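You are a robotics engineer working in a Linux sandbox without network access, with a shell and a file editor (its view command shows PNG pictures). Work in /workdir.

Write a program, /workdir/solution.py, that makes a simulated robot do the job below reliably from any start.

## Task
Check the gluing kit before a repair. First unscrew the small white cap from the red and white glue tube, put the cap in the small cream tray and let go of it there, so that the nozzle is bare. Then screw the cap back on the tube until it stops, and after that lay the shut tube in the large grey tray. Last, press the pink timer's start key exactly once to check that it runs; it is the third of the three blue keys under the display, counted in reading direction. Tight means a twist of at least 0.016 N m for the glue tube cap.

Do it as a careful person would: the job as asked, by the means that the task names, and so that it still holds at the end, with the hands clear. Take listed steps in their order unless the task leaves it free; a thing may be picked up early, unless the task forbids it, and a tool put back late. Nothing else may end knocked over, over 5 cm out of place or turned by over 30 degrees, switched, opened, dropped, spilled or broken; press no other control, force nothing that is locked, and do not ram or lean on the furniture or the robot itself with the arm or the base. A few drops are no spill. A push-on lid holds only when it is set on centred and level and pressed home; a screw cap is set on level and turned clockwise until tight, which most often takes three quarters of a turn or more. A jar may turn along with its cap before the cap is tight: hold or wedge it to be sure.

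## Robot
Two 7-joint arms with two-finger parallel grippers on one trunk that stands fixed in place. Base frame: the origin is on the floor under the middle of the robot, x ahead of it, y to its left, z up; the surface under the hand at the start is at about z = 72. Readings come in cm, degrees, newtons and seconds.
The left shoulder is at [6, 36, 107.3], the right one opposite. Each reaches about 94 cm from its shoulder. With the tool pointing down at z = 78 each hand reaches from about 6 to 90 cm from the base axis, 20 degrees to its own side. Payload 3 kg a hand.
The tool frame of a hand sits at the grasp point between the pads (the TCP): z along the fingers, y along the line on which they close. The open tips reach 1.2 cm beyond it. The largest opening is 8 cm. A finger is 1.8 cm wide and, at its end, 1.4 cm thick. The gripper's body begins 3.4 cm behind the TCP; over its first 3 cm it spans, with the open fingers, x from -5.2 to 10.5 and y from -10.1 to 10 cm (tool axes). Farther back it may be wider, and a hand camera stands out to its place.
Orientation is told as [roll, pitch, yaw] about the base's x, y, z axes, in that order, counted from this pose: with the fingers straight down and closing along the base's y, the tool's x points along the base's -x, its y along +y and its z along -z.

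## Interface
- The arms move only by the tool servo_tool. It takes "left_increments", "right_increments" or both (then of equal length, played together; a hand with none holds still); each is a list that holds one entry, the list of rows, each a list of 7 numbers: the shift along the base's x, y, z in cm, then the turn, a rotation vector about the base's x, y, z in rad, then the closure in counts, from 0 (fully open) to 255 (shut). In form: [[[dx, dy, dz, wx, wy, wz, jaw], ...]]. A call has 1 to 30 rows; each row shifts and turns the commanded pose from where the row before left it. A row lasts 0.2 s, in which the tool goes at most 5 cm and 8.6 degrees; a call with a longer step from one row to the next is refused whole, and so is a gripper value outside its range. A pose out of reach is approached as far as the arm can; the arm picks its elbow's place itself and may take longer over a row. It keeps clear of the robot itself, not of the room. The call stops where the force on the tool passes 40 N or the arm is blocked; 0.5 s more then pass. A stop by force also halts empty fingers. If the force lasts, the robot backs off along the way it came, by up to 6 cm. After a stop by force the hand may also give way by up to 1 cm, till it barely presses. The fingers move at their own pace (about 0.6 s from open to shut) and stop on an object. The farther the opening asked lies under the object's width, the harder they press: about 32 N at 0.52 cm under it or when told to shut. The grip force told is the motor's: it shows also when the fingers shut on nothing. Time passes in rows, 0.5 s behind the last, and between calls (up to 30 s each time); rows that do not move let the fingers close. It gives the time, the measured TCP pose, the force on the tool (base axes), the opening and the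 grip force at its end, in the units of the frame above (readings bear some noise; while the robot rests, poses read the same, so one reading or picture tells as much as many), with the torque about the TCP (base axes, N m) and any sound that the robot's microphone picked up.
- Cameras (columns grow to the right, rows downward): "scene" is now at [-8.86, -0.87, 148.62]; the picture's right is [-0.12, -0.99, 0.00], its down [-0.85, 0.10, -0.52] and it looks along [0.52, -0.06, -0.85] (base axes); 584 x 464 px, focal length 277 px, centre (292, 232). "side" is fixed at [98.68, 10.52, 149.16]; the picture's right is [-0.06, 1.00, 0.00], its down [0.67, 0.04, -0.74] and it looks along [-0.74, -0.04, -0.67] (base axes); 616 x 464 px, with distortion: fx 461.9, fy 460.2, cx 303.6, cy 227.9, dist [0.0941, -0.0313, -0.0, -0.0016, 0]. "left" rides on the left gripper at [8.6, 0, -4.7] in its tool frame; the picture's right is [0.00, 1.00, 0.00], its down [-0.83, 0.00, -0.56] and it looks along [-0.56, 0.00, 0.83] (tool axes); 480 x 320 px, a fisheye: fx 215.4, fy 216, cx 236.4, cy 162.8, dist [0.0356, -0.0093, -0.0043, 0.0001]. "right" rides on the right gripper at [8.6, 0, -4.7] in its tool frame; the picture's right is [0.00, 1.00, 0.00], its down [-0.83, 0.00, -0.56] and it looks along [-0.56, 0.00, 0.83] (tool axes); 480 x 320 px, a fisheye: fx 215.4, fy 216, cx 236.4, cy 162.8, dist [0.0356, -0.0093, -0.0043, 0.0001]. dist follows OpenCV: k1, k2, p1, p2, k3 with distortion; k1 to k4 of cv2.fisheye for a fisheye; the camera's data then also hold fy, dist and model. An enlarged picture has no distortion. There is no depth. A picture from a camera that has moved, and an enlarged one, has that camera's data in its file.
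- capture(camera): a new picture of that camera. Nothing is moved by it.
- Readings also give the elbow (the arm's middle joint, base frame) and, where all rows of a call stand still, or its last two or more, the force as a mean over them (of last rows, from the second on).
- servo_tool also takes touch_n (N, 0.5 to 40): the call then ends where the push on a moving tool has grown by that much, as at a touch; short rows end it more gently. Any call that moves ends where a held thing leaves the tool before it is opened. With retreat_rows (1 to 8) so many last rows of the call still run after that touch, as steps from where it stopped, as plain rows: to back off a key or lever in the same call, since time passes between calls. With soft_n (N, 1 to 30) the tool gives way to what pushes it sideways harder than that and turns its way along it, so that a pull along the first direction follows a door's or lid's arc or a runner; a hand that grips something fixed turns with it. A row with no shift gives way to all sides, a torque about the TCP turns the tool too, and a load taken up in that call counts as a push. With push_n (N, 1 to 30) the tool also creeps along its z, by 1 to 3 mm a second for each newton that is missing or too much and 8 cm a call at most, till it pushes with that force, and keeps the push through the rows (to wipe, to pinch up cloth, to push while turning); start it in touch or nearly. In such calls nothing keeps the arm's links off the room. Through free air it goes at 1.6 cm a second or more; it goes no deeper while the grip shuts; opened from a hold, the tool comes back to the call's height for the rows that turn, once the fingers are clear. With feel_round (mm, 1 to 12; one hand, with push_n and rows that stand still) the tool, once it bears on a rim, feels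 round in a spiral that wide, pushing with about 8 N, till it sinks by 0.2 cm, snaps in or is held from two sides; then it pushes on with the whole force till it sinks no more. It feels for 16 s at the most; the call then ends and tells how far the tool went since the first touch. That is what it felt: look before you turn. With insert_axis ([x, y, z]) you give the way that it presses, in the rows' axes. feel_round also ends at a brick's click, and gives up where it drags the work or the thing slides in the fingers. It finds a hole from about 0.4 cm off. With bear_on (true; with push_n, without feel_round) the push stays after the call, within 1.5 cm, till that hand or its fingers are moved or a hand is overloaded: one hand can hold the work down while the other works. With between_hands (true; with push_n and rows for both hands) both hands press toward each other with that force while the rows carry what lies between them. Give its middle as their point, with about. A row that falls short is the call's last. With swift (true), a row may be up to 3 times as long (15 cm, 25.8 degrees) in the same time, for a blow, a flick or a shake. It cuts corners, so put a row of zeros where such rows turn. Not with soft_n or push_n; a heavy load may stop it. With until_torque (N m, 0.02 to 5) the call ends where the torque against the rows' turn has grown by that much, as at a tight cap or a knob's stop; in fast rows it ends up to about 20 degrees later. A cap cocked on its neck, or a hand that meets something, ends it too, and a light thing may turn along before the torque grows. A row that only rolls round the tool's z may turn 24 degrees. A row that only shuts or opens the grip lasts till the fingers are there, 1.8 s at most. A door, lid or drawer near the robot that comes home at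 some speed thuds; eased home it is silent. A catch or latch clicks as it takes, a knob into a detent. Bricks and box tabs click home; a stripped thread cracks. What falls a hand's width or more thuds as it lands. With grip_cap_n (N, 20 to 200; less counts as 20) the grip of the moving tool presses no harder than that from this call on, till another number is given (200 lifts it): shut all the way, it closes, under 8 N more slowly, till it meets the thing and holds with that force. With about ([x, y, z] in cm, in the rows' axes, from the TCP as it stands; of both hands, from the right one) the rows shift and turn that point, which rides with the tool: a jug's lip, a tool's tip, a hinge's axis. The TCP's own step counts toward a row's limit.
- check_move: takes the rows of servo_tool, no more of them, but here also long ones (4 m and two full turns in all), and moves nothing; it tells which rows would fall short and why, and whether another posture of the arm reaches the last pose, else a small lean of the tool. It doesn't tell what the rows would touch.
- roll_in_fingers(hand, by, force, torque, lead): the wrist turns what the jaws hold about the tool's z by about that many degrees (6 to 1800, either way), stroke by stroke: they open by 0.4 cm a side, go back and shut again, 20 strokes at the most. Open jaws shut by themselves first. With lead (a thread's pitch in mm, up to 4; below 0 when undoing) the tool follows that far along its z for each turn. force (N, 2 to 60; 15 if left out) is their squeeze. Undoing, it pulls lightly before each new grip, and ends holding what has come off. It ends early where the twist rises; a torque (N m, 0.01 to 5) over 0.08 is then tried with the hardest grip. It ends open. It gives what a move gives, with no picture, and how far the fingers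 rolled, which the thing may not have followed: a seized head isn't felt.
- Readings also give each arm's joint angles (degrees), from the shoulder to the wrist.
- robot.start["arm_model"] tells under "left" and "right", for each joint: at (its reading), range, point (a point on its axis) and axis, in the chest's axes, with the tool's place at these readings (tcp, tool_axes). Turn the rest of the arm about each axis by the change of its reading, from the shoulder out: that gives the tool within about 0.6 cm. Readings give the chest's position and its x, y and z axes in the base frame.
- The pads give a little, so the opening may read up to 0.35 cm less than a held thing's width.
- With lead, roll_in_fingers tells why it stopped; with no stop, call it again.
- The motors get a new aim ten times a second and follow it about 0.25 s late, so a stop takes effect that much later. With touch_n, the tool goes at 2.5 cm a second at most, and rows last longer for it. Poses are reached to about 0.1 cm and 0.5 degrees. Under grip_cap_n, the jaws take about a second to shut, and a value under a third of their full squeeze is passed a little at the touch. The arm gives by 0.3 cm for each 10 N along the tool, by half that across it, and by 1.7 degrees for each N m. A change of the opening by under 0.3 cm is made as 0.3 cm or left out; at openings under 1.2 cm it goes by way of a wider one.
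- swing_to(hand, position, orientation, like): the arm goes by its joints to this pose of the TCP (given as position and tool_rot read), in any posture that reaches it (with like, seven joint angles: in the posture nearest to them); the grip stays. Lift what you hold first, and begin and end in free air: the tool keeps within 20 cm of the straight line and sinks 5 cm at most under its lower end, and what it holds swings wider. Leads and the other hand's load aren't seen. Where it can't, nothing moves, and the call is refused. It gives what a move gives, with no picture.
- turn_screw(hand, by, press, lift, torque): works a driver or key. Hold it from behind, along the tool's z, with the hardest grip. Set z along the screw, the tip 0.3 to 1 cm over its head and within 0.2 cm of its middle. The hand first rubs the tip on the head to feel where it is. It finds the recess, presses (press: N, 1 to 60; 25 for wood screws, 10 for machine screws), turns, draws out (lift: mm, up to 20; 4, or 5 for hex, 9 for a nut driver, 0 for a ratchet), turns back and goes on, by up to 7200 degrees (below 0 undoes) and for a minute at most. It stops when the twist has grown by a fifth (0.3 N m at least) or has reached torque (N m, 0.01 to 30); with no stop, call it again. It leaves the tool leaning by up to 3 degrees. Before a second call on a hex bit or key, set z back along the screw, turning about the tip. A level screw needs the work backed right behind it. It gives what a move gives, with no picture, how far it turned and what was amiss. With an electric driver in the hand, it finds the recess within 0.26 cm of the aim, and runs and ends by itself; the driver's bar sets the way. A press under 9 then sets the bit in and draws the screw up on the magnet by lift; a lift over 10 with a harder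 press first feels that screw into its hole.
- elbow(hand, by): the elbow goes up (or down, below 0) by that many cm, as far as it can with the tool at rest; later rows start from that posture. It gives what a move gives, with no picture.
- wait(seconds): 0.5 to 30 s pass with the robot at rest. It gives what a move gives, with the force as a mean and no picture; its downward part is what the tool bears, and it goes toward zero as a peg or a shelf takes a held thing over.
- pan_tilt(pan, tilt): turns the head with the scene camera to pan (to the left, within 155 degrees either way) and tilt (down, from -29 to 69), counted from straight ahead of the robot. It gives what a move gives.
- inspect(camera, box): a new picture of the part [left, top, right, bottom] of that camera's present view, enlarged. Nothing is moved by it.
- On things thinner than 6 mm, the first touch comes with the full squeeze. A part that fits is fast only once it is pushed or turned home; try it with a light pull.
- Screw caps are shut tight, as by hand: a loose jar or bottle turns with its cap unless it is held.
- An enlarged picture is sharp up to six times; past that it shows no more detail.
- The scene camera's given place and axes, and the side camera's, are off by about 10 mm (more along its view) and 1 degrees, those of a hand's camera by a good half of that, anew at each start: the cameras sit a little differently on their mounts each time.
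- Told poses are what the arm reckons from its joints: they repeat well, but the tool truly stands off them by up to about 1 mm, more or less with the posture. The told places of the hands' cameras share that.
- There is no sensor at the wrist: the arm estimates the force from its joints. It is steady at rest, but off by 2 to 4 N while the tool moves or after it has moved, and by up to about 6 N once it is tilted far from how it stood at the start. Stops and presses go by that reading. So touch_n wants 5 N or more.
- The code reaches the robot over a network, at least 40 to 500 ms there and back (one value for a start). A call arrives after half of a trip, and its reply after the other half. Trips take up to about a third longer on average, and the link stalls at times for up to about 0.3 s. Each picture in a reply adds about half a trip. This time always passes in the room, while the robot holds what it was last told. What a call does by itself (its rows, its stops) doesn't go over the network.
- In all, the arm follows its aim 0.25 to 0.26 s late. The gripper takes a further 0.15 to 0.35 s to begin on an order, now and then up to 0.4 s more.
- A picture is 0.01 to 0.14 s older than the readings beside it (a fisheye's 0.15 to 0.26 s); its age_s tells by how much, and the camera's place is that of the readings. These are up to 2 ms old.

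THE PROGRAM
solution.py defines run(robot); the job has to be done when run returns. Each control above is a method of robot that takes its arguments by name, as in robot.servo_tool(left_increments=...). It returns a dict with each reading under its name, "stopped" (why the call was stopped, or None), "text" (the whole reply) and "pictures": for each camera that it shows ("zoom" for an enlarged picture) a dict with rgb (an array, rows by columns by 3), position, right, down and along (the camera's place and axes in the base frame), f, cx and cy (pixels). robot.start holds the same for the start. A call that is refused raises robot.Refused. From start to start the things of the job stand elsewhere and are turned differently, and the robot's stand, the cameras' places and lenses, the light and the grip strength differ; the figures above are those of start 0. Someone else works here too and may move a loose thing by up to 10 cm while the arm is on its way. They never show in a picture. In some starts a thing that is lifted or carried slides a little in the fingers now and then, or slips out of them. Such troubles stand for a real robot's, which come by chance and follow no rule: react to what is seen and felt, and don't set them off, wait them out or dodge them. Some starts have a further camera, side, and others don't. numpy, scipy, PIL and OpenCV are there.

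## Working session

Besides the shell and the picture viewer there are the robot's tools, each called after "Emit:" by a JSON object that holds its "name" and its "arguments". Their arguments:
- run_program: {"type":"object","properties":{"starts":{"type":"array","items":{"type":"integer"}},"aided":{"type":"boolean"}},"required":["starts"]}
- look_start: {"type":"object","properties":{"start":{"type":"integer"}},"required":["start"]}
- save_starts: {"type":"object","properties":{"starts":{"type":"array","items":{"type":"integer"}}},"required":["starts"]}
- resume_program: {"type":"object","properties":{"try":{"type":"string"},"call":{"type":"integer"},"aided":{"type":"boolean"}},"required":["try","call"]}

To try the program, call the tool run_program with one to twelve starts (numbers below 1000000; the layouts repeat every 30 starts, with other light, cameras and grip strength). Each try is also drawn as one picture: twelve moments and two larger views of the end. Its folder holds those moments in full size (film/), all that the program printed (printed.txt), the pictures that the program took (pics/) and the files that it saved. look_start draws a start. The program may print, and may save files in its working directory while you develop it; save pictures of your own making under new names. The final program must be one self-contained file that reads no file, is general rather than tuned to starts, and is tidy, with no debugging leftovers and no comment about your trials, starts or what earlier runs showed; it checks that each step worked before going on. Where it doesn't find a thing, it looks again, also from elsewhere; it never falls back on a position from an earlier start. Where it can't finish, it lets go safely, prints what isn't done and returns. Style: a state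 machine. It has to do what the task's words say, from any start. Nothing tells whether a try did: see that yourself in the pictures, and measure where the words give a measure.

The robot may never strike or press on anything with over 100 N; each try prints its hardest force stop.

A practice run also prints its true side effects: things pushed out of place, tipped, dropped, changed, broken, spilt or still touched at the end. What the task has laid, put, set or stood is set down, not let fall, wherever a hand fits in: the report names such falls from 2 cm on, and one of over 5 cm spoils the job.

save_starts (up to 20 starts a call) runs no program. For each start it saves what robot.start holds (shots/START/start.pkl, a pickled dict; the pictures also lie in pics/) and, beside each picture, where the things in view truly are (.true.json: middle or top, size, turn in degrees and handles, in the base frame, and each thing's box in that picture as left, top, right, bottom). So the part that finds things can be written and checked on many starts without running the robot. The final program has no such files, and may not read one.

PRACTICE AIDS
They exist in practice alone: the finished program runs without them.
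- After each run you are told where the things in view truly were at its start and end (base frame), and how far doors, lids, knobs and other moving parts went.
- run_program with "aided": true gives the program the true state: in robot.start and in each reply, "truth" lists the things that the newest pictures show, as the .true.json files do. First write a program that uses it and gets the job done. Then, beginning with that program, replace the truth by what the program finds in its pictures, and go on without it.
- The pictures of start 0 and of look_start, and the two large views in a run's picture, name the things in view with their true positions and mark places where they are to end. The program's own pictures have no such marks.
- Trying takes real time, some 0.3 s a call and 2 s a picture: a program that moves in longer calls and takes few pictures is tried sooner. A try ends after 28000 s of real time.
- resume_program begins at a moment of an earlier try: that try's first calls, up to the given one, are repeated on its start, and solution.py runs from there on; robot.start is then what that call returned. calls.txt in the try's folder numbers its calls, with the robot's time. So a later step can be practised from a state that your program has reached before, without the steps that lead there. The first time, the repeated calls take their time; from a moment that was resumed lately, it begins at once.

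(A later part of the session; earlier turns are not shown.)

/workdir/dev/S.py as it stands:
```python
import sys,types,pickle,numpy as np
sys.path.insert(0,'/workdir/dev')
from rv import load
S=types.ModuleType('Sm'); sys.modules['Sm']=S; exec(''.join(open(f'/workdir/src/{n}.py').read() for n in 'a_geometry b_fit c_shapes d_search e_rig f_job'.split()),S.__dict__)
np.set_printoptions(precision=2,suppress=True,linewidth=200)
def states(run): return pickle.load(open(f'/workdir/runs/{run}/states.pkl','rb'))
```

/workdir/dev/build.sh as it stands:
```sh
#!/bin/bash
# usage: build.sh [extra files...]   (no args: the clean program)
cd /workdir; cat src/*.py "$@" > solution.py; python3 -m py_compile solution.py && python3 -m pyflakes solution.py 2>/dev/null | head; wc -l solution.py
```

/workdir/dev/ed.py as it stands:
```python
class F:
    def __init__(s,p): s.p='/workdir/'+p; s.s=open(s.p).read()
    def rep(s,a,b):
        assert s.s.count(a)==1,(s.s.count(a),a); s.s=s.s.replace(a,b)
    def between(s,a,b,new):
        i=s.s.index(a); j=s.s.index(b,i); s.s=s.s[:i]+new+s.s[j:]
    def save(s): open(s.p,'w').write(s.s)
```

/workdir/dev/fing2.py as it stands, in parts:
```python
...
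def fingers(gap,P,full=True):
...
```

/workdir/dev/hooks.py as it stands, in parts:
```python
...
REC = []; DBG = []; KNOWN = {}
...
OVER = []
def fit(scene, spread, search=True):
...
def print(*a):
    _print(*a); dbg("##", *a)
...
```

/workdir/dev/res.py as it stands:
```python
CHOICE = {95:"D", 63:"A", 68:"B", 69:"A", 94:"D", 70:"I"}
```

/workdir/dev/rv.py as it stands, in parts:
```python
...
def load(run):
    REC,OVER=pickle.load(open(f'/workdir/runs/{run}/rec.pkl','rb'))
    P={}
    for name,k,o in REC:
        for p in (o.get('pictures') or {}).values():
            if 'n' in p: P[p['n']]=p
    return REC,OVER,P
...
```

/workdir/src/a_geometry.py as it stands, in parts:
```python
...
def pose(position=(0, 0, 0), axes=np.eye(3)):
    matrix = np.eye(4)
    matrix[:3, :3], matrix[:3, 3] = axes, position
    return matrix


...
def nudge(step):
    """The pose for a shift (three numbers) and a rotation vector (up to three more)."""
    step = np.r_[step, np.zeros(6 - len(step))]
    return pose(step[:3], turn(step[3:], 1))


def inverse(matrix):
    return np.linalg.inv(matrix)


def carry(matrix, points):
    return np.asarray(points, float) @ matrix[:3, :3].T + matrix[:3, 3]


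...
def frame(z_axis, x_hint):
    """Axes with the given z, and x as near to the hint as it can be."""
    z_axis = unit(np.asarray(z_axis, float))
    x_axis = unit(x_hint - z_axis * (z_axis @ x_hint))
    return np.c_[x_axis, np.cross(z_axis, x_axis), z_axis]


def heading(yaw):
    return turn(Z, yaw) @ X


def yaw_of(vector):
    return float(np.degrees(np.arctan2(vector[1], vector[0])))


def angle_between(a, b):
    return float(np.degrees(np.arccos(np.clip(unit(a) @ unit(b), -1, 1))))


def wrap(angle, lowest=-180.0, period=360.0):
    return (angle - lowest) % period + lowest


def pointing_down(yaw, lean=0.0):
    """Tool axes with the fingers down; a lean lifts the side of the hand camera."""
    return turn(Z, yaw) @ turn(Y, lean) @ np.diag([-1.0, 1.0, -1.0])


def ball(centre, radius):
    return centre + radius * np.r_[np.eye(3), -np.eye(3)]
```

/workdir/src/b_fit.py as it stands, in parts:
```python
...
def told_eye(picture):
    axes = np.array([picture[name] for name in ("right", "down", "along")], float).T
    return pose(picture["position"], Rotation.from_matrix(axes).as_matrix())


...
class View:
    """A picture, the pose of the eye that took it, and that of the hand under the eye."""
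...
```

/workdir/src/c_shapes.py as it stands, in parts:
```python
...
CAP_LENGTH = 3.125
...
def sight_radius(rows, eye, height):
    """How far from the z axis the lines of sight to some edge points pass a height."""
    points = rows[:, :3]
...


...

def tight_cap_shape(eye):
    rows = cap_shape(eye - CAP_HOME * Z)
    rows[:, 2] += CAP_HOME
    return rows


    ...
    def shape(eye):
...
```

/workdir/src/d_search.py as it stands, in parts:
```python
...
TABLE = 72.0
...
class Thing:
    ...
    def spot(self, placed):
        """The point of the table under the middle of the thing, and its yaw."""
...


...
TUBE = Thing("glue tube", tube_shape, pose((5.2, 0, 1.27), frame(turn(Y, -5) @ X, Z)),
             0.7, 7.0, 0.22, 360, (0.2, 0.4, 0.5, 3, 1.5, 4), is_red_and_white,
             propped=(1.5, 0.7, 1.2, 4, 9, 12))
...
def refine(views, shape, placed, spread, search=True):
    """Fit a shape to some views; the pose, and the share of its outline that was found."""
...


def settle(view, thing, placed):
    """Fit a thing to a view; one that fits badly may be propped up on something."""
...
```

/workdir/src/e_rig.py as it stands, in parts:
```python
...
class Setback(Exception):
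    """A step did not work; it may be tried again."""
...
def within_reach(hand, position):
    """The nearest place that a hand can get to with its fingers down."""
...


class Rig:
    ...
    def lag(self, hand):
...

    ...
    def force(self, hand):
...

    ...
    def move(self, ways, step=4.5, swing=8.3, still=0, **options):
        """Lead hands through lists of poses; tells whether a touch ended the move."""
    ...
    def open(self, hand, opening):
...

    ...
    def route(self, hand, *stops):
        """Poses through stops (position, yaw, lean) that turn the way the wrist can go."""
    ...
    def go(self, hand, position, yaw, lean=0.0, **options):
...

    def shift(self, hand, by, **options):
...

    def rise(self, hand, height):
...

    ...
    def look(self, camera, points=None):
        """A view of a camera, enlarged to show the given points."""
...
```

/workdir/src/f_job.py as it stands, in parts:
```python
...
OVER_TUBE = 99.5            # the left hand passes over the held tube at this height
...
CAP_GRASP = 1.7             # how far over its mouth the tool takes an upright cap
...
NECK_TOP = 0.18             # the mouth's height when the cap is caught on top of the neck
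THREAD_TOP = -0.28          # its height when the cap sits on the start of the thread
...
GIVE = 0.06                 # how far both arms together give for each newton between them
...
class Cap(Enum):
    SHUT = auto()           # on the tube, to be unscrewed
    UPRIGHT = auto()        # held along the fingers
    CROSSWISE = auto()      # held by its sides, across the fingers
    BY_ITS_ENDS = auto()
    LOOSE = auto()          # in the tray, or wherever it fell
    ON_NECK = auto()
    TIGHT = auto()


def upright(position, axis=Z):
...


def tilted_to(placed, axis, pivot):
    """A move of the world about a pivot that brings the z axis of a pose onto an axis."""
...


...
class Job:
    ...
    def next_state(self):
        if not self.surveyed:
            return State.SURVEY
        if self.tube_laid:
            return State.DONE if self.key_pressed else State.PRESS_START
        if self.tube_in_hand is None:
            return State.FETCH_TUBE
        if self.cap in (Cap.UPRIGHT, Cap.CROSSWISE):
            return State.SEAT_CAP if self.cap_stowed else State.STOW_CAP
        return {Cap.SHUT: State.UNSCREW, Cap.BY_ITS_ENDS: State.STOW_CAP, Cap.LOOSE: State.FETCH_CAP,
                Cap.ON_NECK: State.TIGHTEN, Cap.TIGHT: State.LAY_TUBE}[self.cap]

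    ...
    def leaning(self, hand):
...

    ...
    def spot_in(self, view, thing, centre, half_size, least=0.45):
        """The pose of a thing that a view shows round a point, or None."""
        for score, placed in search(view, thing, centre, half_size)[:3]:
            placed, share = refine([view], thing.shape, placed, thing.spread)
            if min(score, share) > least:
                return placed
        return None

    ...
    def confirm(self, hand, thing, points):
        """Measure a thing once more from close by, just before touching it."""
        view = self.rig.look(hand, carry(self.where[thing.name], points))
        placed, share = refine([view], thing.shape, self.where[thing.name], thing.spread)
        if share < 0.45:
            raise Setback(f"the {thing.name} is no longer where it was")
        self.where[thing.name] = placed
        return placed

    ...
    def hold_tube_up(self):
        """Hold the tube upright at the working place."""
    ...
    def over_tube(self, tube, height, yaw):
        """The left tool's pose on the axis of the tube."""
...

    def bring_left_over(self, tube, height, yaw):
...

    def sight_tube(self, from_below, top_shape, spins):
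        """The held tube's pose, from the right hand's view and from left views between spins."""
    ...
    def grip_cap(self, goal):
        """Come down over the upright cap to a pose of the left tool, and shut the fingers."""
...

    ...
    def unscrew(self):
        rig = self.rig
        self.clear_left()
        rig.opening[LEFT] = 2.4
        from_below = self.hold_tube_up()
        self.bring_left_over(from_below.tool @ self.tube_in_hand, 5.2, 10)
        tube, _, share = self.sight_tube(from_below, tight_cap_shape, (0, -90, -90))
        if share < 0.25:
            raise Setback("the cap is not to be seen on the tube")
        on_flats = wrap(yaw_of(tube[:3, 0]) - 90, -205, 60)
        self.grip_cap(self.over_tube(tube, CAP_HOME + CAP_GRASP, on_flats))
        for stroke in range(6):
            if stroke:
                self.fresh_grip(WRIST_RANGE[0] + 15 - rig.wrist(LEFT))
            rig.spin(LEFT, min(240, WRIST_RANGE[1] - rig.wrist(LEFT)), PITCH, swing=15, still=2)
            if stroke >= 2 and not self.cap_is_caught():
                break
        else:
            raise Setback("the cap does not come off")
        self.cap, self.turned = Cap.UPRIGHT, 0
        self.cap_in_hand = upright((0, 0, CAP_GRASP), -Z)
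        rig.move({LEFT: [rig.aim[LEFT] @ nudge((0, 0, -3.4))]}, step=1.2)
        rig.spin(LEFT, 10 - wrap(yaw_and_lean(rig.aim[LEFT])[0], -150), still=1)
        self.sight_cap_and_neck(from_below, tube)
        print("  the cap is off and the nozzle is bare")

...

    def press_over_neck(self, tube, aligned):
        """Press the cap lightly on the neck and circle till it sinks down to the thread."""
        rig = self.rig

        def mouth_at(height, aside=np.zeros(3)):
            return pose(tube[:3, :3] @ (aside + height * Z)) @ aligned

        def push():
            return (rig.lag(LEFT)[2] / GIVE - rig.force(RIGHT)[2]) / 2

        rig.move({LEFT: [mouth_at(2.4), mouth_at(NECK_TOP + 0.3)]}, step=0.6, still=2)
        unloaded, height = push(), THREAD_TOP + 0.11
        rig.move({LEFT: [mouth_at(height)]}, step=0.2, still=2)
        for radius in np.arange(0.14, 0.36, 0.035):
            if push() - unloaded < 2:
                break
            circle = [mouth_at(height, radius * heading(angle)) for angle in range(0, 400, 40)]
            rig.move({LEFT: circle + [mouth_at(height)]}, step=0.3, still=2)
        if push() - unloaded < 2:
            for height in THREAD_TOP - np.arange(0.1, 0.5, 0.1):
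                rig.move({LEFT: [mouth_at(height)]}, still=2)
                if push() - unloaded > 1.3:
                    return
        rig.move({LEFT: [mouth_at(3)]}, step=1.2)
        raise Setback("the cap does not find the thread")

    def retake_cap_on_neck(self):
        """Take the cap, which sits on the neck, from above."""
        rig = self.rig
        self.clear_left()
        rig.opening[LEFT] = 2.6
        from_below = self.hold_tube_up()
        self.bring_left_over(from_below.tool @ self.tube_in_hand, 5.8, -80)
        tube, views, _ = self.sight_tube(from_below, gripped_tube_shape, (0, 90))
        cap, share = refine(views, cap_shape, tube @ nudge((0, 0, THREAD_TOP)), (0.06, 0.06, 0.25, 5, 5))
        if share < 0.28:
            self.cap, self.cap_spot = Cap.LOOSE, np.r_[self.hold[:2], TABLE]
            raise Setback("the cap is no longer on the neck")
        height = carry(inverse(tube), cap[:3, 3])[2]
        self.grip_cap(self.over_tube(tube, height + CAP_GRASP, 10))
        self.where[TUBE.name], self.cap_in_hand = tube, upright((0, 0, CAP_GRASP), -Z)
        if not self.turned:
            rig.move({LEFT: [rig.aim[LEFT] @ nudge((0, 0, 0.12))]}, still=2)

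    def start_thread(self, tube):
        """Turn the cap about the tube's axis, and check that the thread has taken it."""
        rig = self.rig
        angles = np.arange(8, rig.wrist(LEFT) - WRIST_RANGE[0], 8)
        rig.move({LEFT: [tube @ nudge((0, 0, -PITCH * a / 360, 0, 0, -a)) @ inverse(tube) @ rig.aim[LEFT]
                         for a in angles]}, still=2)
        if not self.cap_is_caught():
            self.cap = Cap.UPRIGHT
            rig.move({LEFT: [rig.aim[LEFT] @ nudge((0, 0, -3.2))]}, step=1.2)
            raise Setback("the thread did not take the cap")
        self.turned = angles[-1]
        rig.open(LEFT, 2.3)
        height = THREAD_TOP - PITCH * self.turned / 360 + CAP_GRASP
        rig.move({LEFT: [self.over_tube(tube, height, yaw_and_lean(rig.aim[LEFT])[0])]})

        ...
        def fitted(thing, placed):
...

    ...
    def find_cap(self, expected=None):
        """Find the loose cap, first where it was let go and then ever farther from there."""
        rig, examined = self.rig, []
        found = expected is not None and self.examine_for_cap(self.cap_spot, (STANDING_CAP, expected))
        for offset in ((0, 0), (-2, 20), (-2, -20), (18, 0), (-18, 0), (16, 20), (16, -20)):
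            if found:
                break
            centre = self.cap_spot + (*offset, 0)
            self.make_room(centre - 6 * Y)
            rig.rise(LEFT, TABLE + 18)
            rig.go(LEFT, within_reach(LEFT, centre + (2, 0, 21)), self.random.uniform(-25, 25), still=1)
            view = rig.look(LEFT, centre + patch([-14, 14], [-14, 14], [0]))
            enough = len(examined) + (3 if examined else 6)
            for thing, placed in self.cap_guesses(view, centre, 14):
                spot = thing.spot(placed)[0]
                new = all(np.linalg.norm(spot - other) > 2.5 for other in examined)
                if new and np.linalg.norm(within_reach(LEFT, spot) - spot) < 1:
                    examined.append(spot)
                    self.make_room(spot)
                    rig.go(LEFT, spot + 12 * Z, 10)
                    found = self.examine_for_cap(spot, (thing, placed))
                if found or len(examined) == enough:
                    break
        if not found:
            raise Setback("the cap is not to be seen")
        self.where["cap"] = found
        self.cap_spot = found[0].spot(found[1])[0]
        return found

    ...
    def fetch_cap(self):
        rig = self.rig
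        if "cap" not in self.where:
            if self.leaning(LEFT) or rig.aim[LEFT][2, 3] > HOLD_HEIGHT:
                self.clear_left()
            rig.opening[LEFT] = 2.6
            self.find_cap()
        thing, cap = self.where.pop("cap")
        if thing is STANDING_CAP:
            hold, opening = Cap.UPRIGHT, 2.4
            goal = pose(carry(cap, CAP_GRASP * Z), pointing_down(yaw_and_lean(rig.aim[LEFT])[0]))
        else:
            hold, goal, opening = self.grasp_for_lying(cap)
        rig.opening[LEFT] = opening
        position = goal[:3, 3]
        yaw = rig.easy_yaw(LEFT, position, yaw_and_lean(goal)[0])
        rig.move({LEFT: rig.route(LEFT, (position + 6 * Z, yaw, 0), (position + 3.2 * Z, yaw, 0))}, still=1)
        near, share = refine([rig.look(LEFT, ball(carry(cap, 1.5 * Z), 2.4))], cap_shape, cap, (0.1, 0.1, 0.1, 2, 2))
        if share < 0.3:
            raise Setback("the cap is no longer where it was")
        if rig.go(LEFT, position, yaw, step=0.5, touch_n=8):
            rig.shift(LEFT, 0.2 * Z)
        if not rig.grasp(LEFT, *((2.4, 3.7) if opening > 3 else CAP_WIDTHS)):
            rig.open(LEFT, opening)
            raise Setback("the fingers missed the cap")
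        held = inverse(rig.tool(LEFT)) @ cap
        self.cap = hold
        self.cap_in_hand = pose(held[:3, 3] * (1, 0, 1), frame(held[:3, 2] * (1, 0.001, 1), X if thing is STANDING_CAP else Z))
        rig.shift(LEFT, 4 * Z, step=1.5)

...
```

```bash
cd /workdir && cat > /tmp/t1.py <<'E'
import sys; sys.path.insert(0,'/workdir/dev')
from S import *
import time
run='023_start68'; REC,OVER,P=load(run); st=states(run)
d,r=st[128]
def view(n,hand):
    tool=S.told_eye(P[n])@S.inverse(S.MOUNT); return S.View(P[n],tool@r['mount'][hand],tool)
views=[view(35,'left'),view(36,'left')]
tube=view(34,'right').tool@d['tube_in_hand']
tube,sh=S.refine(views,S.gripped_tube_shape,tube,(0.25,0.15,0.25,1,1.5,3)); print(tube[:3,3],sh)
t=time.time()
for lift,piv in((0.3,1.5),):
  for a in range(0,360,60):
    g=tube@S.nudge((0,0,1.8,*(28*S.heading(a))))@S.nudge((0,0,-1.3))
    c,s=S.refine(views,S.cap_shape,g,(0.15,0.15,0.3,8,8))
    print(a,round(s,2),'tilt',round(S.angle_between(c[:3,2],S.Z)),'yaw',round(S.yaw_of(c[:3,2])),'mouth',S.carry(S.inverse(tube),c[:3,3]),'mid',S.carry(c,1.56*S.Z), 'tip in cap',S.carry(S.inverse(c)@tube,1.8*S.Z))
print(time.time()-t)
E
python3 /tmp/t1.py; python3 dev/rv.py 023_start68 pic 35 36
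```

```text
[57.56  6.5  91.2 ] 0.5684531052268972
0 0.15 tilt 27 yaw -176 mouth [0.1  0.58 0.65] mid [57.44  6.44 93.25] tip in cap [-0.09 -0.01  1.29]
60 0.28 tilt 29 yaw -103 mouth [-0.18  0.18  0.74] mid [57.53  5.99 93.3 ] tip in cap [-0.35  0.02  1.03]
120 0.68 tilt 36 yaw -70 mouth [-0.26 -0.06  0.81] mid [57.76  5.91 93.27] tip in cap [-0.38 -0.1   0.95]
180 0.2 tilt 22 yaw 4 mouth [ 0.26 -0.5   0.85] mid [57.67  6.23 93.5 ] tip in cap [-0.31  0.1   1.06]
240 0.14 tilt 30 yaw 85 mouth [ 0.38 -0.36  0.77] mid [57.32  6.87 93.33] tip in cap [0.16 0.21 1.13]
300 0.16 tilt 28 yaw 105 mouth [0.46 0.17 0.71] mid [57.6   6.79 93.3 ] tip in cap [ 0.07 -0.11  1.19]
0.20469880104064941
```

View /workdir/v/r.png

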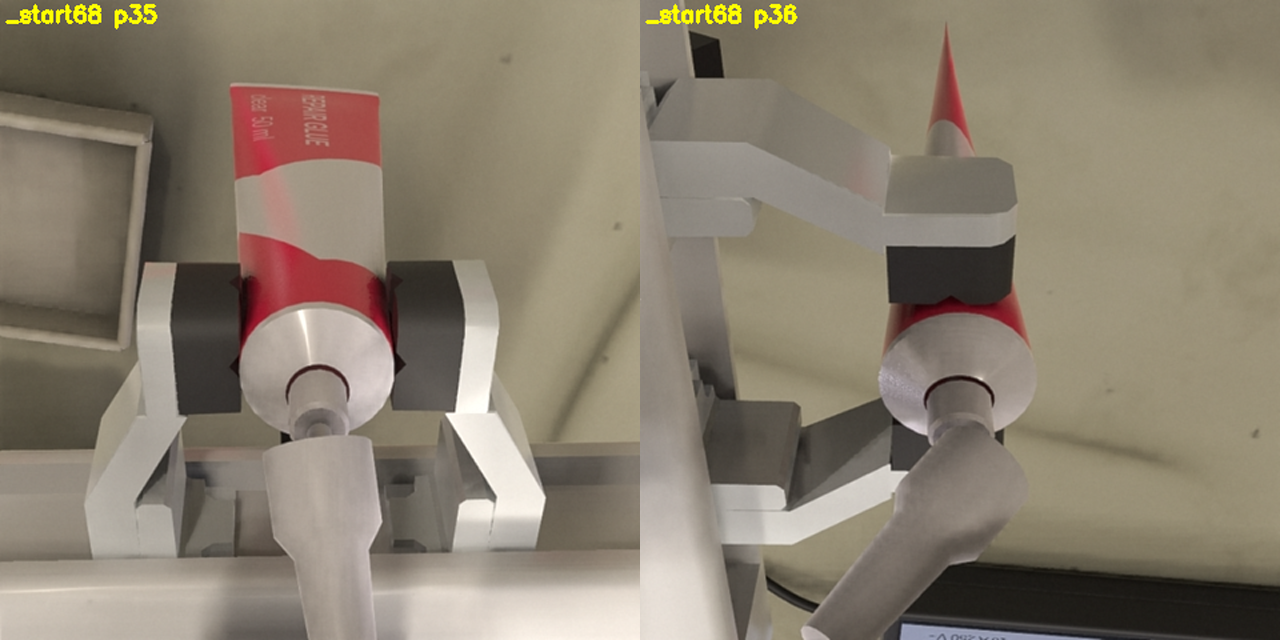

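```bash
cd /workdir && cp -r src /tmp/src_before && cat > /tmp/e1.py <<'E'
import sys; sys.path.insert(0,'/workdir/dev')
from ed import F
f=F('src/c_shapes.py')
f.rep('''def tight_cap_shape(eye):''','''def past_shoulder(shape, height):
    """What shows of a shape over the tube, whose shoulder is at a height in the shape's frame."""
    def visible(eye):
        rows = shape(eye)
        return rows if eye[2] > height else rows[sight_radius(rows, eye, height) > 1.25]
    return visible


def tight_cap_shape(eye):''')
f.save()

f=F('src/f_job.py')
f.s=f.s.replace('Cap.BY_ITS_ENDS','Cap.AWKWARD')
f.rep('''    BY_ITS_ENDS = auto()\n''','''    AWKWARD = auto()        # held so that it must be put down and taken anew\n''')
f.rep('''placed, share = refine([view], thing.shape, placed, thing.spread)
            if min(score''','''placed, share = settle(view, thing, placed)
            if min(score''')
f.rep('''refine([view], thing.shape, self.where[thing.name], thing.spread)''','''settle(view, thing, self.where[thing.name])''')
f.between('''        self.sight_cap_and_neck(from_below, tube)
        print("  the cap is off''','''    def press_over_neck(''','''        view = rig.look(LEFT, np.r_[ball(carry(tube, -Z), 1.6), ball(rig.tool(LEFT)[:3, 3], 2.3)])
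        self.measure_held_cap(view)
        if refine([view], nozzle_shape, tube, (0.12, 0.12, 0.15, 1, 1))[1] < 0.25:
            raise Setback("the bare nozzle is not to be seen")
        print("  the cap is off and the nozzle is bare")

    def measure_held_cap(self, view):
        """See in a view of the left hand how the cap sits in its fingers."""
        about_pads = nudge((0, 0, 0.7))
        pads = view.tool @ self.cap_in_hand @ about_pads
        fits = [fit(lambda step: [(view, cap_shape, inverse(view.eye) @ pads @ nudge(step)
                                   @ inverse(about_pads))], spread)
                for spread in ((0.12, 0.03, 0.15, 1, 3), (0.35, 0.05, 0.4, 2, 10))]
        step, shares = fits[1] if fits[1][1] > fits[0][1] + 0.1 else fits[0]
        if shares[0] < 0.33:
            raise Setback("the cap does not sit in the fingers as it should")
        self.cap_in_hand = inverse(view.tool) @ pads @ nudge(step) @ inverse(about_pads)

    def show_cap(self, tube):
        """Hold the cap out beside the tube; gives the right hand's view and the left tool's pose."""
        rig = self.rig
        yaw, lean = (10, 0) if self.cap is Cap.UPRIGHT else (-100, -90)
        mouth = carry(tube, 3.4 * Z) + rig.tool(RIGHT)[:3, :3] @ (0, 7.5, 3.5)
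        beside = mouth - pointing_down(yaw, lean) @ self.cap_in_hand[:3, 3]
        way = rig.route(LEFT, (rig.aim[LEFT][:3, 3], yaw, lean), (beside, yaw, lean))
        rig.move({LEFT: way}, still=1)
        self.measure_held_cap(rig.look(LEFT, ball(mouth + 1.5 * Z, 2.5)))
        if self.cap is Cap.CROSSWISE and self.cap_in_hand[2, 2] > np.sin(np.radians(16)):
            self.cap = Cap.AWKWARD
            raise Setback("the cap has turned in the fingers")
        return rig.look(RIGHT, ball(mouth + 1.5 * Z, 2.5)), rig.tool(LEFT)

    def sight_cap_and_neck(self, guess, from_below, shown, showing):
        """The poses of the tube and of the cap held over it, from close views of both hands."""
        rig = self.rig
        cap = rig.tool(LEFT) @ self.cap_in_hand
        near = np.r_[ball(carry(guess, -Z), 1.6), ball(cap[:3, 3], 1.2)]
        left = rig.look(LEFT, np.r_[near, ball(carry(cap, CAP_LENGTH * Z), 0.8)])
        right = rig.look(RIGHT, near)
        top_shape = nozzle_shape if self.cap is Cap.UPRIGHT else gripped_tube_shape
        shoulder = carry(inverse(cap) @ guess, -1.1 * Z)[2]

        def scene(step):
            tube, held = guess @ nudge(step[:6]), self.cap_in_hand @ nudge(step[9:])
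            offset = pose(step[6:9])        # between what the two arms reckon
            entries = [(left, top_shape, tube),
                       (shown, cap_shape, offset @ showing @ held),
                       (left, past_shoulder(cap_shape, shoulder), left.tool @ held),
                       (right, past_shoulder(mouth_shape, shoulder), offset @ left.tool @ held),
                       (left, gripped_tube_shape, tube),
                       (right, gripped_tube_shape, offset @ tube),
                       (from_below, gripped_tube_shape, offset @ tube)]
            return [(view, shape, inverse(view.eye) @ placed) for view, shape, placed in entries]

        step, shares = fit(scene, (0.12, 0.12, 0.15, 0.6, 0.8, 2, 0.1, 0.1, 0.1,
                                   0.12, 0.04, 0.12, 1, 2))
        if min(shares[0], shares[1], max(shares[2:4])) < 0.25:
            raise Setback("the bare nozzle and the cap's mouth are not to be seen")
        self.cap_in_hand = self.cap_in_hand @ nudge(step[9:])
        return guess @ nudge(step[:6]), left.tool @ self.cap_in_hand

    def seat_cap(self):
        rig = self.rig
        if not self.leaning(LEFT) and np.linalg.norm(rig.aim[LEFT][:2, 3] - self.hold[:2]) > 3:
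            rig.rise(LEFT, TABLE + 9)
            side, yaw = (0, 10) if self.cap is Cap.UPRIGHT else (14, -110)
            rig.go(LEFT, np.r_[self.hold[:2] + (0, side), OVER_TUBE], yaw)
        from_below = self.hold_tube_up()
        tube = from_below.tool @ self.tube_in_hand
        shown = self.show_cap(tube)
        if self.cap is Cap.UPRIGHT:
            self.bring_left_over(tube, 3.0 + self.cap_in_hand[2, 3], 10)
            tube = self.sight_tube(from_below, nozzle_shape, (-90, 90))[0]
        for _ in range(2):
            cap, goal = rig.aim[LEFT] @ self.cap_in_hand, rig.aim[LEFT]
            if angle_between(cap[:3, 2], tube[:3, 2]) > 3:
                goal = tilted_to(cap, tube[:3, 2], cap[:3, 3]) @ goal
            rig.move({LEFT: [pose(carry(tube, 3 * Z) - cap[:3, 3]) @ goal]}, step=2, still=1)
            tube, cap = self.sight_cap_and_neck(tube, from_below, *shown)
            if angle_between(cap[:3, 2], tube[:3, 2]) < 3.5:
                break
        self.where[TUBE.name] = tube
        self.press_over_neck(tube, pose(tube[:3, 3] - cap[:3, 3] + rig.lag(LEFT)) @ rig.aim[LEFT])
        self.cap = Cap.ON_NECK
        if angle_between(rig.aim[LEFT][:3, 2], -tube[:3, 2]) > 9:
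            rig.open(LEFT, 2.6)
            rig.move({LEFT: [rig.aim[LEFT] @ nudge((0, 0, -5))]}, step=1.5)

''')
f.between('''        rig.move({LEFT: [mouth_at(2.4), mouth_at(NECK_TOP''','''        rig.move({LEFT: [mouth_at(3)]}''','''        def pushes_at(*places, step=0.2):
            rig.move({LEFT: [mouth_at(*place) for place in places]}, step=step, still=2)
            return (rig.lag(LEFT)[2] / GIVE - rig.force(RIGHT)[2]) / 2

        unloaded, height = pushes_at([2.4], [1.3], step=0.6), THREAD_TOP + 0.11
        if pushes_at([NECK_TOP + 0.3]) < unloaded + 4:
            push = pushes_at([height])
            for radius in np.arange(0.14, 0.36, 0.035):
                if push > unloaded + 2:
                    circle = [(height, radius * heading(angle)) for angle in range(0, 400, 40)]
                    push = pushes_at(*circle, [height], step=0.3)
            if push <= unloaded + 2:
                for height in THREAD_TOP - np.arange(0.1, 0.5, 0.1):
                    if pushes_at([height]) > unloaded + 1.3:
                        return
''')
f.rep('''        def push():
            return (rig.lag(LEFT)[2] / GIVE - rig.force(RIGHT)[2]) / 2

''','')
f.between('''        cap, share = refine(views, cap_shape, tube @ nudge((0, 0, THREAD_TOP))''','''    def start_thread(''','''        level = refine(views, cap_shape, tube @ nudge((0, 0, THREAD_TOP)), (0.06, 0.06, 0.25, 5, 5))
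        askew = [refine(views, cap_shape, tube @ nudge((0, 0, 1.8, *lean * heading(way)))
                        @ nudge((0, 0, -1.3)), (0.15, 0.15, 0.3, 8, 8))
                 for lean in (10, 28) for way in range(0, 360, 60) if level[1] < 0.5]
        cap, share = max([level, *askew], key=lambda fitted: fitted[1])
        if share < 0.28:
            self.cap, self.cap_spot = Cap.LOOSE, np.r_[self.hold[:2], TABLE]
            raise Setback("the cap is no longer on the neck")
        height = carry(inverse(tube), cap[:3, 3])[2]
        if height > 0 or angle_between(cap[:3, 2], tube[:3, 2]) > 10:
            self.lift_cap_off(cap)
            raise Setback("the cap did not sit straight on the thread")
        self.grip_cap(self.over_tube(tube, height + CAP_GRASP, 10))
        self.where[TUBE.name], self.cap_in_hand = tube, upright((0, 0, CAP_GRASP), -Z)
        if not self.turned:
            rig.move({LEFT: [rig.aim[LEFT] @ nudge((0, 0, 0.12))]}, still=2)

    def lift_cap_off(self, cap):
        """Take away a cap that hangs on the nozzle, with the fingers closing across its lean."""
        rig = self.rig
        position, yaw = carry(cap, Z) + 0.6 * Z, wrap(yaw_of(cap[:3, 2]), -130, 180)
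        rig.go(LEFT, position + 3.5 * Z, yaw)
        self.grip_cap(pose(position, pointing_down(yaw)))
        held = inverse(rig.tool(LEFT)) @ cap
        self.cap_in_hand = upright(held[:3, 3] * (1, 0, 1), held[:3, 2] * (1, 0, 1))
        self.cap = Cap.UPRIGHT if angle_between(cap[:3, 2], Z) < 20 else Cap.AWKWARD
        rig.shift(LEFT, 3 * Z, step=1.2)

''')
f.rep('''                if new and np.linalg.norm(within_reach(LEFT, spot) - spot) < 1:''','''                if new and spot[0] < self.hold[0] + 15 and np.allclose(within_reach(LEFT, spot), spot):''')
f.rep('''        near, share = refine([rig.look(LEFT, ball(carry(cap, 1.5 * Z), 2.4))], cap_shape, cap, (0.1, 0.1, 0.1, 2, 2))
        if share < 0.3:''','''        view = rig.look(LEFT, ball(carry(cap, 1.5 * Z), 2.4))
        if refine([view], cap_shape, cap, (0.1, 0.1, 0.1, 2, 2))[1] < 0.3:''')
f.save()
E
python3 /tmp/e1.py && sed -n '/def press_over_neck/,/def retake/p' src/f_job.py
```

```text
    def press_over_neck(self, tube, aligned):
        """Press the cap lightly on the neck and circle till it sinks down to the thread."""
        rig = self.rig

        def mouth_at(height, aside=np.zeros(3)):
            return pose(tube[:3, :3] @ (aside + height * Z)) @ aligned

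        def pushes_at(*places, step=0.2):
            rig.move({LEFT: [mouth_at(*place) for place in places]}, step=step, still=2)
            return (rig.lag(LEFT)[2] / GIVE - rig.force(RIGHT)[2]) / 2

        unloaded, height = pushes_at([2.4], [1.3], step=0.6), THREAD_TOP + 0.11
        if pushes_at([NECK_TOP + 0.3]) < unloaded + 4:
            push = pushes_at([height])
            for radius in np.arange(0.14, 0.36, 0.035):
                if push > unloaded + 2:
                    circle = [(height, radius * heading(angle)) for angle in range(0, 400, 40)]
                    push = pushes_at(*circle, [height], step=0.3)
            if push <= unloaded + 2:
                for height in THREAD_TOP - np.arange(0.1, 0.5, 0.1):
                    if pushes_at([height]) > unloaded + 1.3:
                        return
        rig.move({LEFT: [mouth_at(3)]}, step=1.2)
        raise Setback("the cap does not find the thread")

    def retake_cap_on_neck(self):
```

```bash
cd /workdir && cat > /tmp/e2.py <<'E'
import sys; sys.path.insert(0,'/workdir/dev')
from ed import F
f=F('src/f_job.py')
f.rep('''        unloaded, height = pushes_at([2.4], [1.3], step=0.6), THREAD_TOP + 0.11
        if pushes_at([NECK_TOP + 0.3]) < unloaded + 4:
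            push = pushes_at([height])
''','''        over_nozzle = pushes_at([2.4], [1.3], step=0.6)
        unloaded, height = pushes_at([NECK_TOP + 0.3], step=0.3), THREAD_TOP + 0.11
        if unloaded < over_nozzle + 4:
            push = pushes_at([height])
''')
f.save()
E
python3 /tmp/e2.py; echo 'CHOICE = {95:"D", 68:"B", 65:"D"}' > dev/res.py; dev/build.sh dev/hooks.py dev/res.py dev/faults.py
```

```text
1807 solution.py
```

Emit:
{"name": "run_program", "arguments": {"starts": [63,68,95,65], "aided": true}}

```text
start 63: the program ran to its end; ended at 232 s after 133 calls; force stops 0; side effects: none; picture: runs/024_start63/film.png
truly, at the start (base frame, cm): glue tube middle [48.0, 9.9, 72.8], turned -90.0 degrees; glue tube cap middle [41.8, 9.8, 73.3], turned -90.0 degrees; screw tray top [67.5, 3.9, 72.6], turned -83.0 degrees; scrap tray top [50.2, -19.2, 72.3], turned 101.0 degrees; timer start key middle [60.4, 30.0, 74.3], slid to -0.0 (shut 0.0, open 0.2); timer second key middle [60.4, 32.0, 74.3], slid to -0.0 (shut 0.0, open 0.2); timer minute key middle [60.4, 34.0, 74.3], slid to -0.0 (shut 0.0, open 0.2); pink kitchen timer middle [63.0, 32.0, 74.3], turned -90.0 degrees; scrap tray middle [50.2, -19.2, 74.6], turned 101.0 degrees; test lamp cord middle [78.2, 36.9, 74.7]; screw tray middle [67.4, 3.9, 73.2], turned -83.0 degrees; test lamp plug middle [83.4, 28.0, 76.5], turned -86.0 degrees; soldering iron plug middle [83.8, 23.0, 76.5], turned -86.0 degrees; blue mains tester middle [71.5, -42.6, 72.7], turned -87.0 degrees; power strip middle [84.1, 19.2, 73.6], turned -86.0 degrees; blue notebook cover middle [80.5, -26.4, 72.5], turned to -0.0 degrees (shut 0.0, open 180.0)
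truly, at the end (base frame, cm): glue tube middle [50.4, -19.2, 73.2], turned -171.0 degrees; glue tube cap middle [49.4, -13.2, 73.7], turned 10.0 degrees; screw tray top [67.5, 3.9, 72.6], turned -83.0 degrees; scrap tray top [50.2, -19.2, 72.3], turned 101.0 degrees; timer start key middle [60.5, 30.0, 74.3], slid to -0.0 (shut 0.0, open 0.2); timer minute key middle [60.5, 34.0, 74.3], slid to -0.0 (shut 0.0, open 0.2); timer second key middle [60.5, 32.0, 74.3], slid to -0.0 (shut 0.0, open 0.2); pink kitchen timer middle [63.0, 32.0, 74.3], turned -90.0 degrees; test lamp cord middle [78.2, 36.9, 74.7]; scrap tray middle [50.2, -19.2, 74.6], turned 101.0 degrees; test lamp plug middle [83.4, 28.0, 76.5], turned -86.0 degrees; soldering iron plug middle [83.8, 23.0, 76.5], turned -86.0 degrees; test lamp holder middle [82.0, 55.0, 75.1], turned -90.0 degrees; power strip middle [84.1, 19.2, 73.6], turned -86.0 degrees; blue mains tester middle [71.5, -42.6, 72.7], turned -87.0 degrees
truly, parts that move: timer start key slides from 0 (shut) to 2 (open) mm: -0 at the start, -0 to 1.5 on the way, -0 at the end; timer second key slides from 0 (shut) to 2 (open) mm: -0 at the start, -0 to -0 on the way, -0 at the end; timer minute key slides from 0 (shut) to 2 (open) mm: -0 at the start, -0 to -0 on the way, -0 at the end; blue notebook cover turns from 0 (shut) to 180 (open) degrees: -0 at the start, -0 to -0 on the way, -0 at the end; power strip switch turns from 0 (shut) to 24 (open) degrees: -0 at the start, -0 to -0 on the way, -0 at the end
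0 s: SURVEY
9 s: FETCH_TUBE
27 s: UNSCREW
  the cap is off and the nozzle is bare
75 s: STOW_CAP
  the cap rests in the cream tray
96 s: FETCH_CAP
104 s: SEAT_CAP
127 s: TIGHTEN
  the cap is at its stop after 532 degrees
190 s: LAY_TUBE
211 s: PRESS_START
  the start key clicked
The job is done.

start 68: the program ran to its end; ended at 308 s after 188 calls; force stops 0; side effects: none; picture: runs/024_start68/film.png
truly, at the start (base frame, cm): glue tube middle [48.0, 9.9, 72.8], turned -90.0 degrees; glue tube cap middle [41.8, 9.8, 73.3], turned -90.0 degrees; screw tray top [48.6, -2.2, 72.2], turned 180.0 degrees; scrap tray top [49.4, -27.4, 72.2], turned -84.0 degrees; timer start key middle [60.4, 30.0, 74.3], slid to -0.0 (shut 0.0, open 0.2); timer second key middle [60.4, 32.0, 74.3], slid to -0.0 (shut 0.0, open 0.2); timer minute key middle [60.4, 34.0, 74.3], slid to -0.0 (shut 0.0, open 0.2); pink kitchen timer middle [63.0, 32.0, 74.3], turned -90.0 degrees; blue notebook cover middle [80.5, -26.4, 72.5], turned to -0.0 degrees (shut 0.0, open 180.0); blue notebook middle [80.6, -26.5, 72.2], turned -72.0 degrees; scrap tray middle [49.4, -27.4, 74.5], turned -84.0 degrees; blue mains tester middle [71.5, -42.6, 72.7], turned -87.0 degrees; yellow notebook cover middle [83.9, -38.2, 72.8], turned to -0.0 degrees (shut 0.0, open 180.0); yellow notebook middle [83.9, -38.3, 72.5], turned -80.0 degrees; test lamp cord middle [78.2, 36.9, 74.7]; screw tray middle [48.6, -2.2, 72.9], turned 180.0 degrees
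truly, at the end (base frame, cm): glue tube middle [49.7, -28.2, 73.1], turned -177.0 degrees; glue tube cap middle [49.4, -22.1, 73.6], turned 4.0 degrees; screw tray top [48.6, -2.2, 72.2], turned 180.0 degrees; scrap tray top [49.4, -27.4, 72.2], turned -84.0 degrees; timer start key middle [60.5, 30.1, 74.3], slid to -0.0 (shut 0.0, open 0.2); timer minute key middle [60.4, 34.1, 74.3], slid to -0.0 (shut 0.0, open 0.2); timer second key middle [60.5, 32.1, 74.3], slid to -0.0 (shut 0.0, open 0.2); pink kitchen timer middle [63.0, 32.1, 74.3], turned -90.0 degrees; scrap tray middle [49.4, -27.4, 74.5], turned -84.0 degrees; test lamp cord middle [78.2, 36.9, 74.7]; test lamp plug middle [83.4, 28.0, 76.5], turned -86.0 degrees; soldering iron plug middle [83.8, 23.0, 76.5], turned -86.0 degrees; test lamp holder middle [82.0, 55.0, 75.1], turned -90.0 degrees; power strip middle [84.1, 19.2, 73.6], turned -86.0 degrees; blue mains tester middle [71.5, -42.6, 72.7], turned -87.0 degrees; screw tray middle [48.6, -2.2, 72.9], turned 180.0 degrees
truly, parts that move: timer start key slides from 0 (shut) to 2 (open) mm: -0 at the start, -0 to 1.5 on the way, -0 at the end; timer second key slides from 0 (shut) to 2 (open) mm: -0 at the start, -0 to -0 on the way, -0 at the end; timer minute key slides from 0 (shut) to 2 (open) mm: -0 at the start, -0 to -0 on the way, -0 at the end; blue notebook cover turns from 0 (shut) to 180 (open) degrees: -0 at the start, -0 to -0 on the way, -0 at the end; yellow notebook cover turns from 0 (shut) to 180 (open) degrees: -0 at the start, -0 to -0 on the way, -0 at the end; power strip switch turns from 0 (shut) to 24 (open) degrees: -0 at the start, -0 to -0 on the way, -0 at the end
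0 s: SURVEY
8 s: FETCH_TUBE
24 s: UNSCREW
  the cap is off and the nozzle is bare
74 s: STOW_CAP
  the cap rests in the cream tray
96 s: FETCH_CAP
103 s: SEAT_CAP
  INJECTED ['SEAT_CAP', 'go<seat_cap', 'left', 0.5]
  the left hand lost what it held
114 s: FETCH_CAP
139 s: SEAT_CAP
  the left hand lost what it held
145 s: FETCH_CAP
162 s: SEAT_CAP
187 s: TIGHTEN
  the cap is at its stop after 523 degrees
265 s: LAY_TUBE
292 s: PRESS_START
  the start key clicked
The job is done.

start 95: the program ran to its end; ended at 306 s after 192 calls; force stops 0; side effects: none; picture: runs/024_start95/film.png
truly, at the start (base frame, cm): glue tube middle [53.0, 9.9, 72.8], turned -90.0 degrees; glue tube cap middle [46.8, 9.8, 73.3], turned -90.0 degrees; screw tray top [67.7, -1.7, 72.2], turned -109.0 degrees; scrap tray top [60.8, -27.1, 72.5], turned 76.0 degrees; timer start key middle [65.4, 30.0, 74.3], slid to -0.0 (shut 0.0, open 0.2); scrap tray middle [60.7, -27.1, 74.7], turned 76.0 degrees; timer second key middle [65.4, 32.0, 74.3], slid to -0.0 (shut 0.0, open 0.2); timer minute key middle [65.4, 34.0, 74.3], slid to -0.0 (shut 0.0, open 0.2); pink kitchen timer middle [68.0, 32.0, 74.3], turned -90.0 degrees; screw tray middle [67.7, -1.7, 72.9], turned -109.0 degrees; blue mains tester middle [76.5, -42.6, 72.7], turned -87.0 degrees; blue notebook cover middle [85.5, -26.4, 72.5], turned to -0.0 degrees (shut 0.0, open 180.0); blue notebook middle [85.6, -26.5, 72.2], turned -72.0 degrees; test lamp cord middle [83.2, 36.9, 74.7]; yellow notebook cover middle [88.9, -38.2, 72.8], turned to -0.0 degrees (shut 0.0, open 180.0); yellow notebook middle [88.9, -38.3, 72.5], turned -80.0 degrees
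truly, at the end (base frame, cm): glue tube middle [59.7, -27.7, 73.3], turned -13.0 degrees; glue tube cap middle [61.0, -21.7, 73.8], turned -13.0 degrees; screw tray top [67.9, -1.6, 72.2], turned -108.0 degrees; scrap tray top [60.8, -27.4, 72.5], turned 76.0 degrees; timer start key middle [65.5, 30.0, 74.3], slid to -0.0 (shut 0.0, open 0.2); timer minute key middle [65.5, 34.0, 74.3], slid to -0.0 (shut 0.0, open 0.2); timer second key middle [65.5, 32.0, 74.3], slid to -0.0 (shut 0.0, open 0.2); pink kitchen timer middle [68.1, 32.0, 74.3], turned -90.0 degrees; test lamp cord middle [83.2, 36.9, 74.7]; scrap tray middle [60.7, -27.4, 74.7], turned 76.0 degrees; test lamp plug middle [88.4, 28.0, 76.5], turned -86.0 degrees; soldering iron plug middle [88.8, 23.0, 76.5], turned -86.0 degrees; test lamp holder middle [87.0, 55.0, 75.1], turned -90.0 degrees; power strip middle [89.1, 19.2, 73.6], turned -86.0 degrees
truly, parts that move: timer start key slides from 0 (shut) to 2 (open) mm: -0 at the start, -0 to 1.5 on the way, -0 at the end; timer second key slides from 0 (shut) to 2 (open) mm: -0 at the start, -0 to -0 on the way, -0 at the end; timer minute key slides from 0 (shut) to 2 (open) mm: -0 at the start, -0 to -0 on the way, -0 at the end; blue notebook cover turns from 0 (shut) to 180 (open) degrees: -0 at the start, -0 to -0 on the way, -0 at the end; yellow notebook cover turns from 0 (shut) to 180 (open) degrees: -0 at the start, -0 to -0 on the way, -0 at the end; power strip switch turns from 0 (shut) to 24 (open) degrees: -0 at the start, -0 to -0 on the way, -0 at the end
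0 s: SURVEY
8 s: FETCH_TUBE
24 s: UNSCREW
  the cap is off and the nozzle is bare
71 s: STOW_CAP
  INJECTED ['STOW_CAP', 'go<make_room', 'right', 0.5]
  the right hand lost what it held
81 s: FETCH_TUBE
  the fingers did not get round the tube
115 s: FETCH_TUBE
  the fingers did not get round the tube
138 s: FETCH_TUBE
148 s: STOW_CAP
  the cap rests in the cream tray
179 s: FETCH_CAP
186 s: SEAT_CAP
207 s: TIGHTEN
  the cap is at its stop after 531 degrees
269 s: LAY_TUBE
289 s: PRESS_START
  the start key clicked
The job is done.

start 65: the program ran to its end; ended at 314 s after 171 calls; force stops 0; side effects: none; picture: runs/024_start65/film.png
truly, at the start (base frame, cm): glue tube middle [53.0, 9.9, 72.8], turned -90.0 degrees; glue tube cap middle [46.8, 9.8, 73.3], turned -90.0 degrees; screw tray top [67.7, -1.7, 72.2], turned -109.0 degrees; scrap tray top [60.8, -27.1, 72.5], turned 76.0 degrees; timer start key middle [65.4, 30.0, 74.3], slid to -0.0 (shut 0.0, open 0.2); timer minute key middle [65.4, 34.0, 74.3], slid to -0.0 (shut 0.0, open 0.2); timer second key middle [65.4, 32.0, 74.3], slid to -0.0 (shut 0.0, open 0.2); pink kitchen timer middle [68.0, 32.0, 74.3], turned -90.0 degrees; scrap tray middle [60.7, -27.1, 74.7], turned 76.0 degrees; screw tray middle [67.7, -1.7, 72.9], turned -109.0 degrees; test lamp cord middle [83.2, 36.9, 74.7]; test lamp plug middle [88.4, 28.0, 76.5], turned -86.0 degrees; soldering iron plug middle [88.8, 23.0, 76.5], turned -86.0 degrees
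truly, at the end (base frame, cm): glue tube middle [59.9, -28.2, 73.3], turned -12.0 degrees; glue tube cap middle [61.1, -22.2, 73.8], turned -12.0 degrees; screw tray top [67.7, -1.7, 72.2], turned -109.0 degrees; scrap tray top [60.8, -27.5, 72.5], turned 78.0 degrees; timer start key middle [65.5, 30.0, 74.3], slid to -0.0 (shut 0.0, open 0.2); timer minute key middle [65.5, 34.0, 74.3], slid to -0.0 (shut 0.0, open 0.2); timer second key middle [65.5, 32.0, 74.3], slid to -0.0 (shut 0.0, open 0.2); pink kitchen timer middle [68.0, 32.0, 74.3], turned -90.0 degrees; test lamp cord middle [83.2, 36.9, 74.7]; test lamp plug middle [88.4, 28.0, 76.5], turned -86.0 degrees; scrap tray middle [60.8, -27.5, 74.7], turned 78.0 degrees; soldering iron plug middle [88.8, 23.0, 76.5], turned -86.0 degrees; test lamp holder middle [87.0, 55.0, 75.1], turned -90.0 degrees; power strip middle [89.1, 19.2, 73.6], turned -86.0 degrees
truly, parts that move: timer start key slides from 0 (shut) to 2 (open) mm: -0 at the start, -0 to 1.3 on the way, -0 at the end; timer minute key slides from 0 (shut) to 2 (open) mm: -0 at the start, -0 to -0 on the way, -0 at the end; timer second key slides from 0 (shut) to 2 (open) mm: -0 at the start, -0 to -0 on the way, -0 at the end; power strip switch turns from 0 (shut) to 24 (open) degrees: -0 at the start, -0 to -0 on the way, -0 at the end; blue notebook cover turns from 0 (shut) to 180 (open) degrees: -0 at the start, -0 to -0 on the way, -0 at the end; yellow notebook cover turns from 0 (shut) to 180 (open) degrees: -0 at the start, -0 to -0 on the way, -0 at the end
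0 s: SURVEY
10 s: FETCH_TUBE
29 s: UNSCREW
  the cap is off and the nozzle is bare
80 s: STOW_CAP
  INJECTED ['STOW_CAP', 'go<make_room', 'right', 0.5]
  the right hand lost what it held
91 s: FETCH_TUBE
118 s: STOW_CAP
  the cap rests in the cream tray
157 s: FETCH_CAP
165 s: SEAT_CAP
  the bare nozzle and the cap's mouth are not to be seen
184 s: SEAT_CAP
206 s: TIGHTEN
  the cap is at its stop after 521 degrees
272 s: LAY_TUBE
295 s: PRESS_START
  the start key clicked
The job is done.
```

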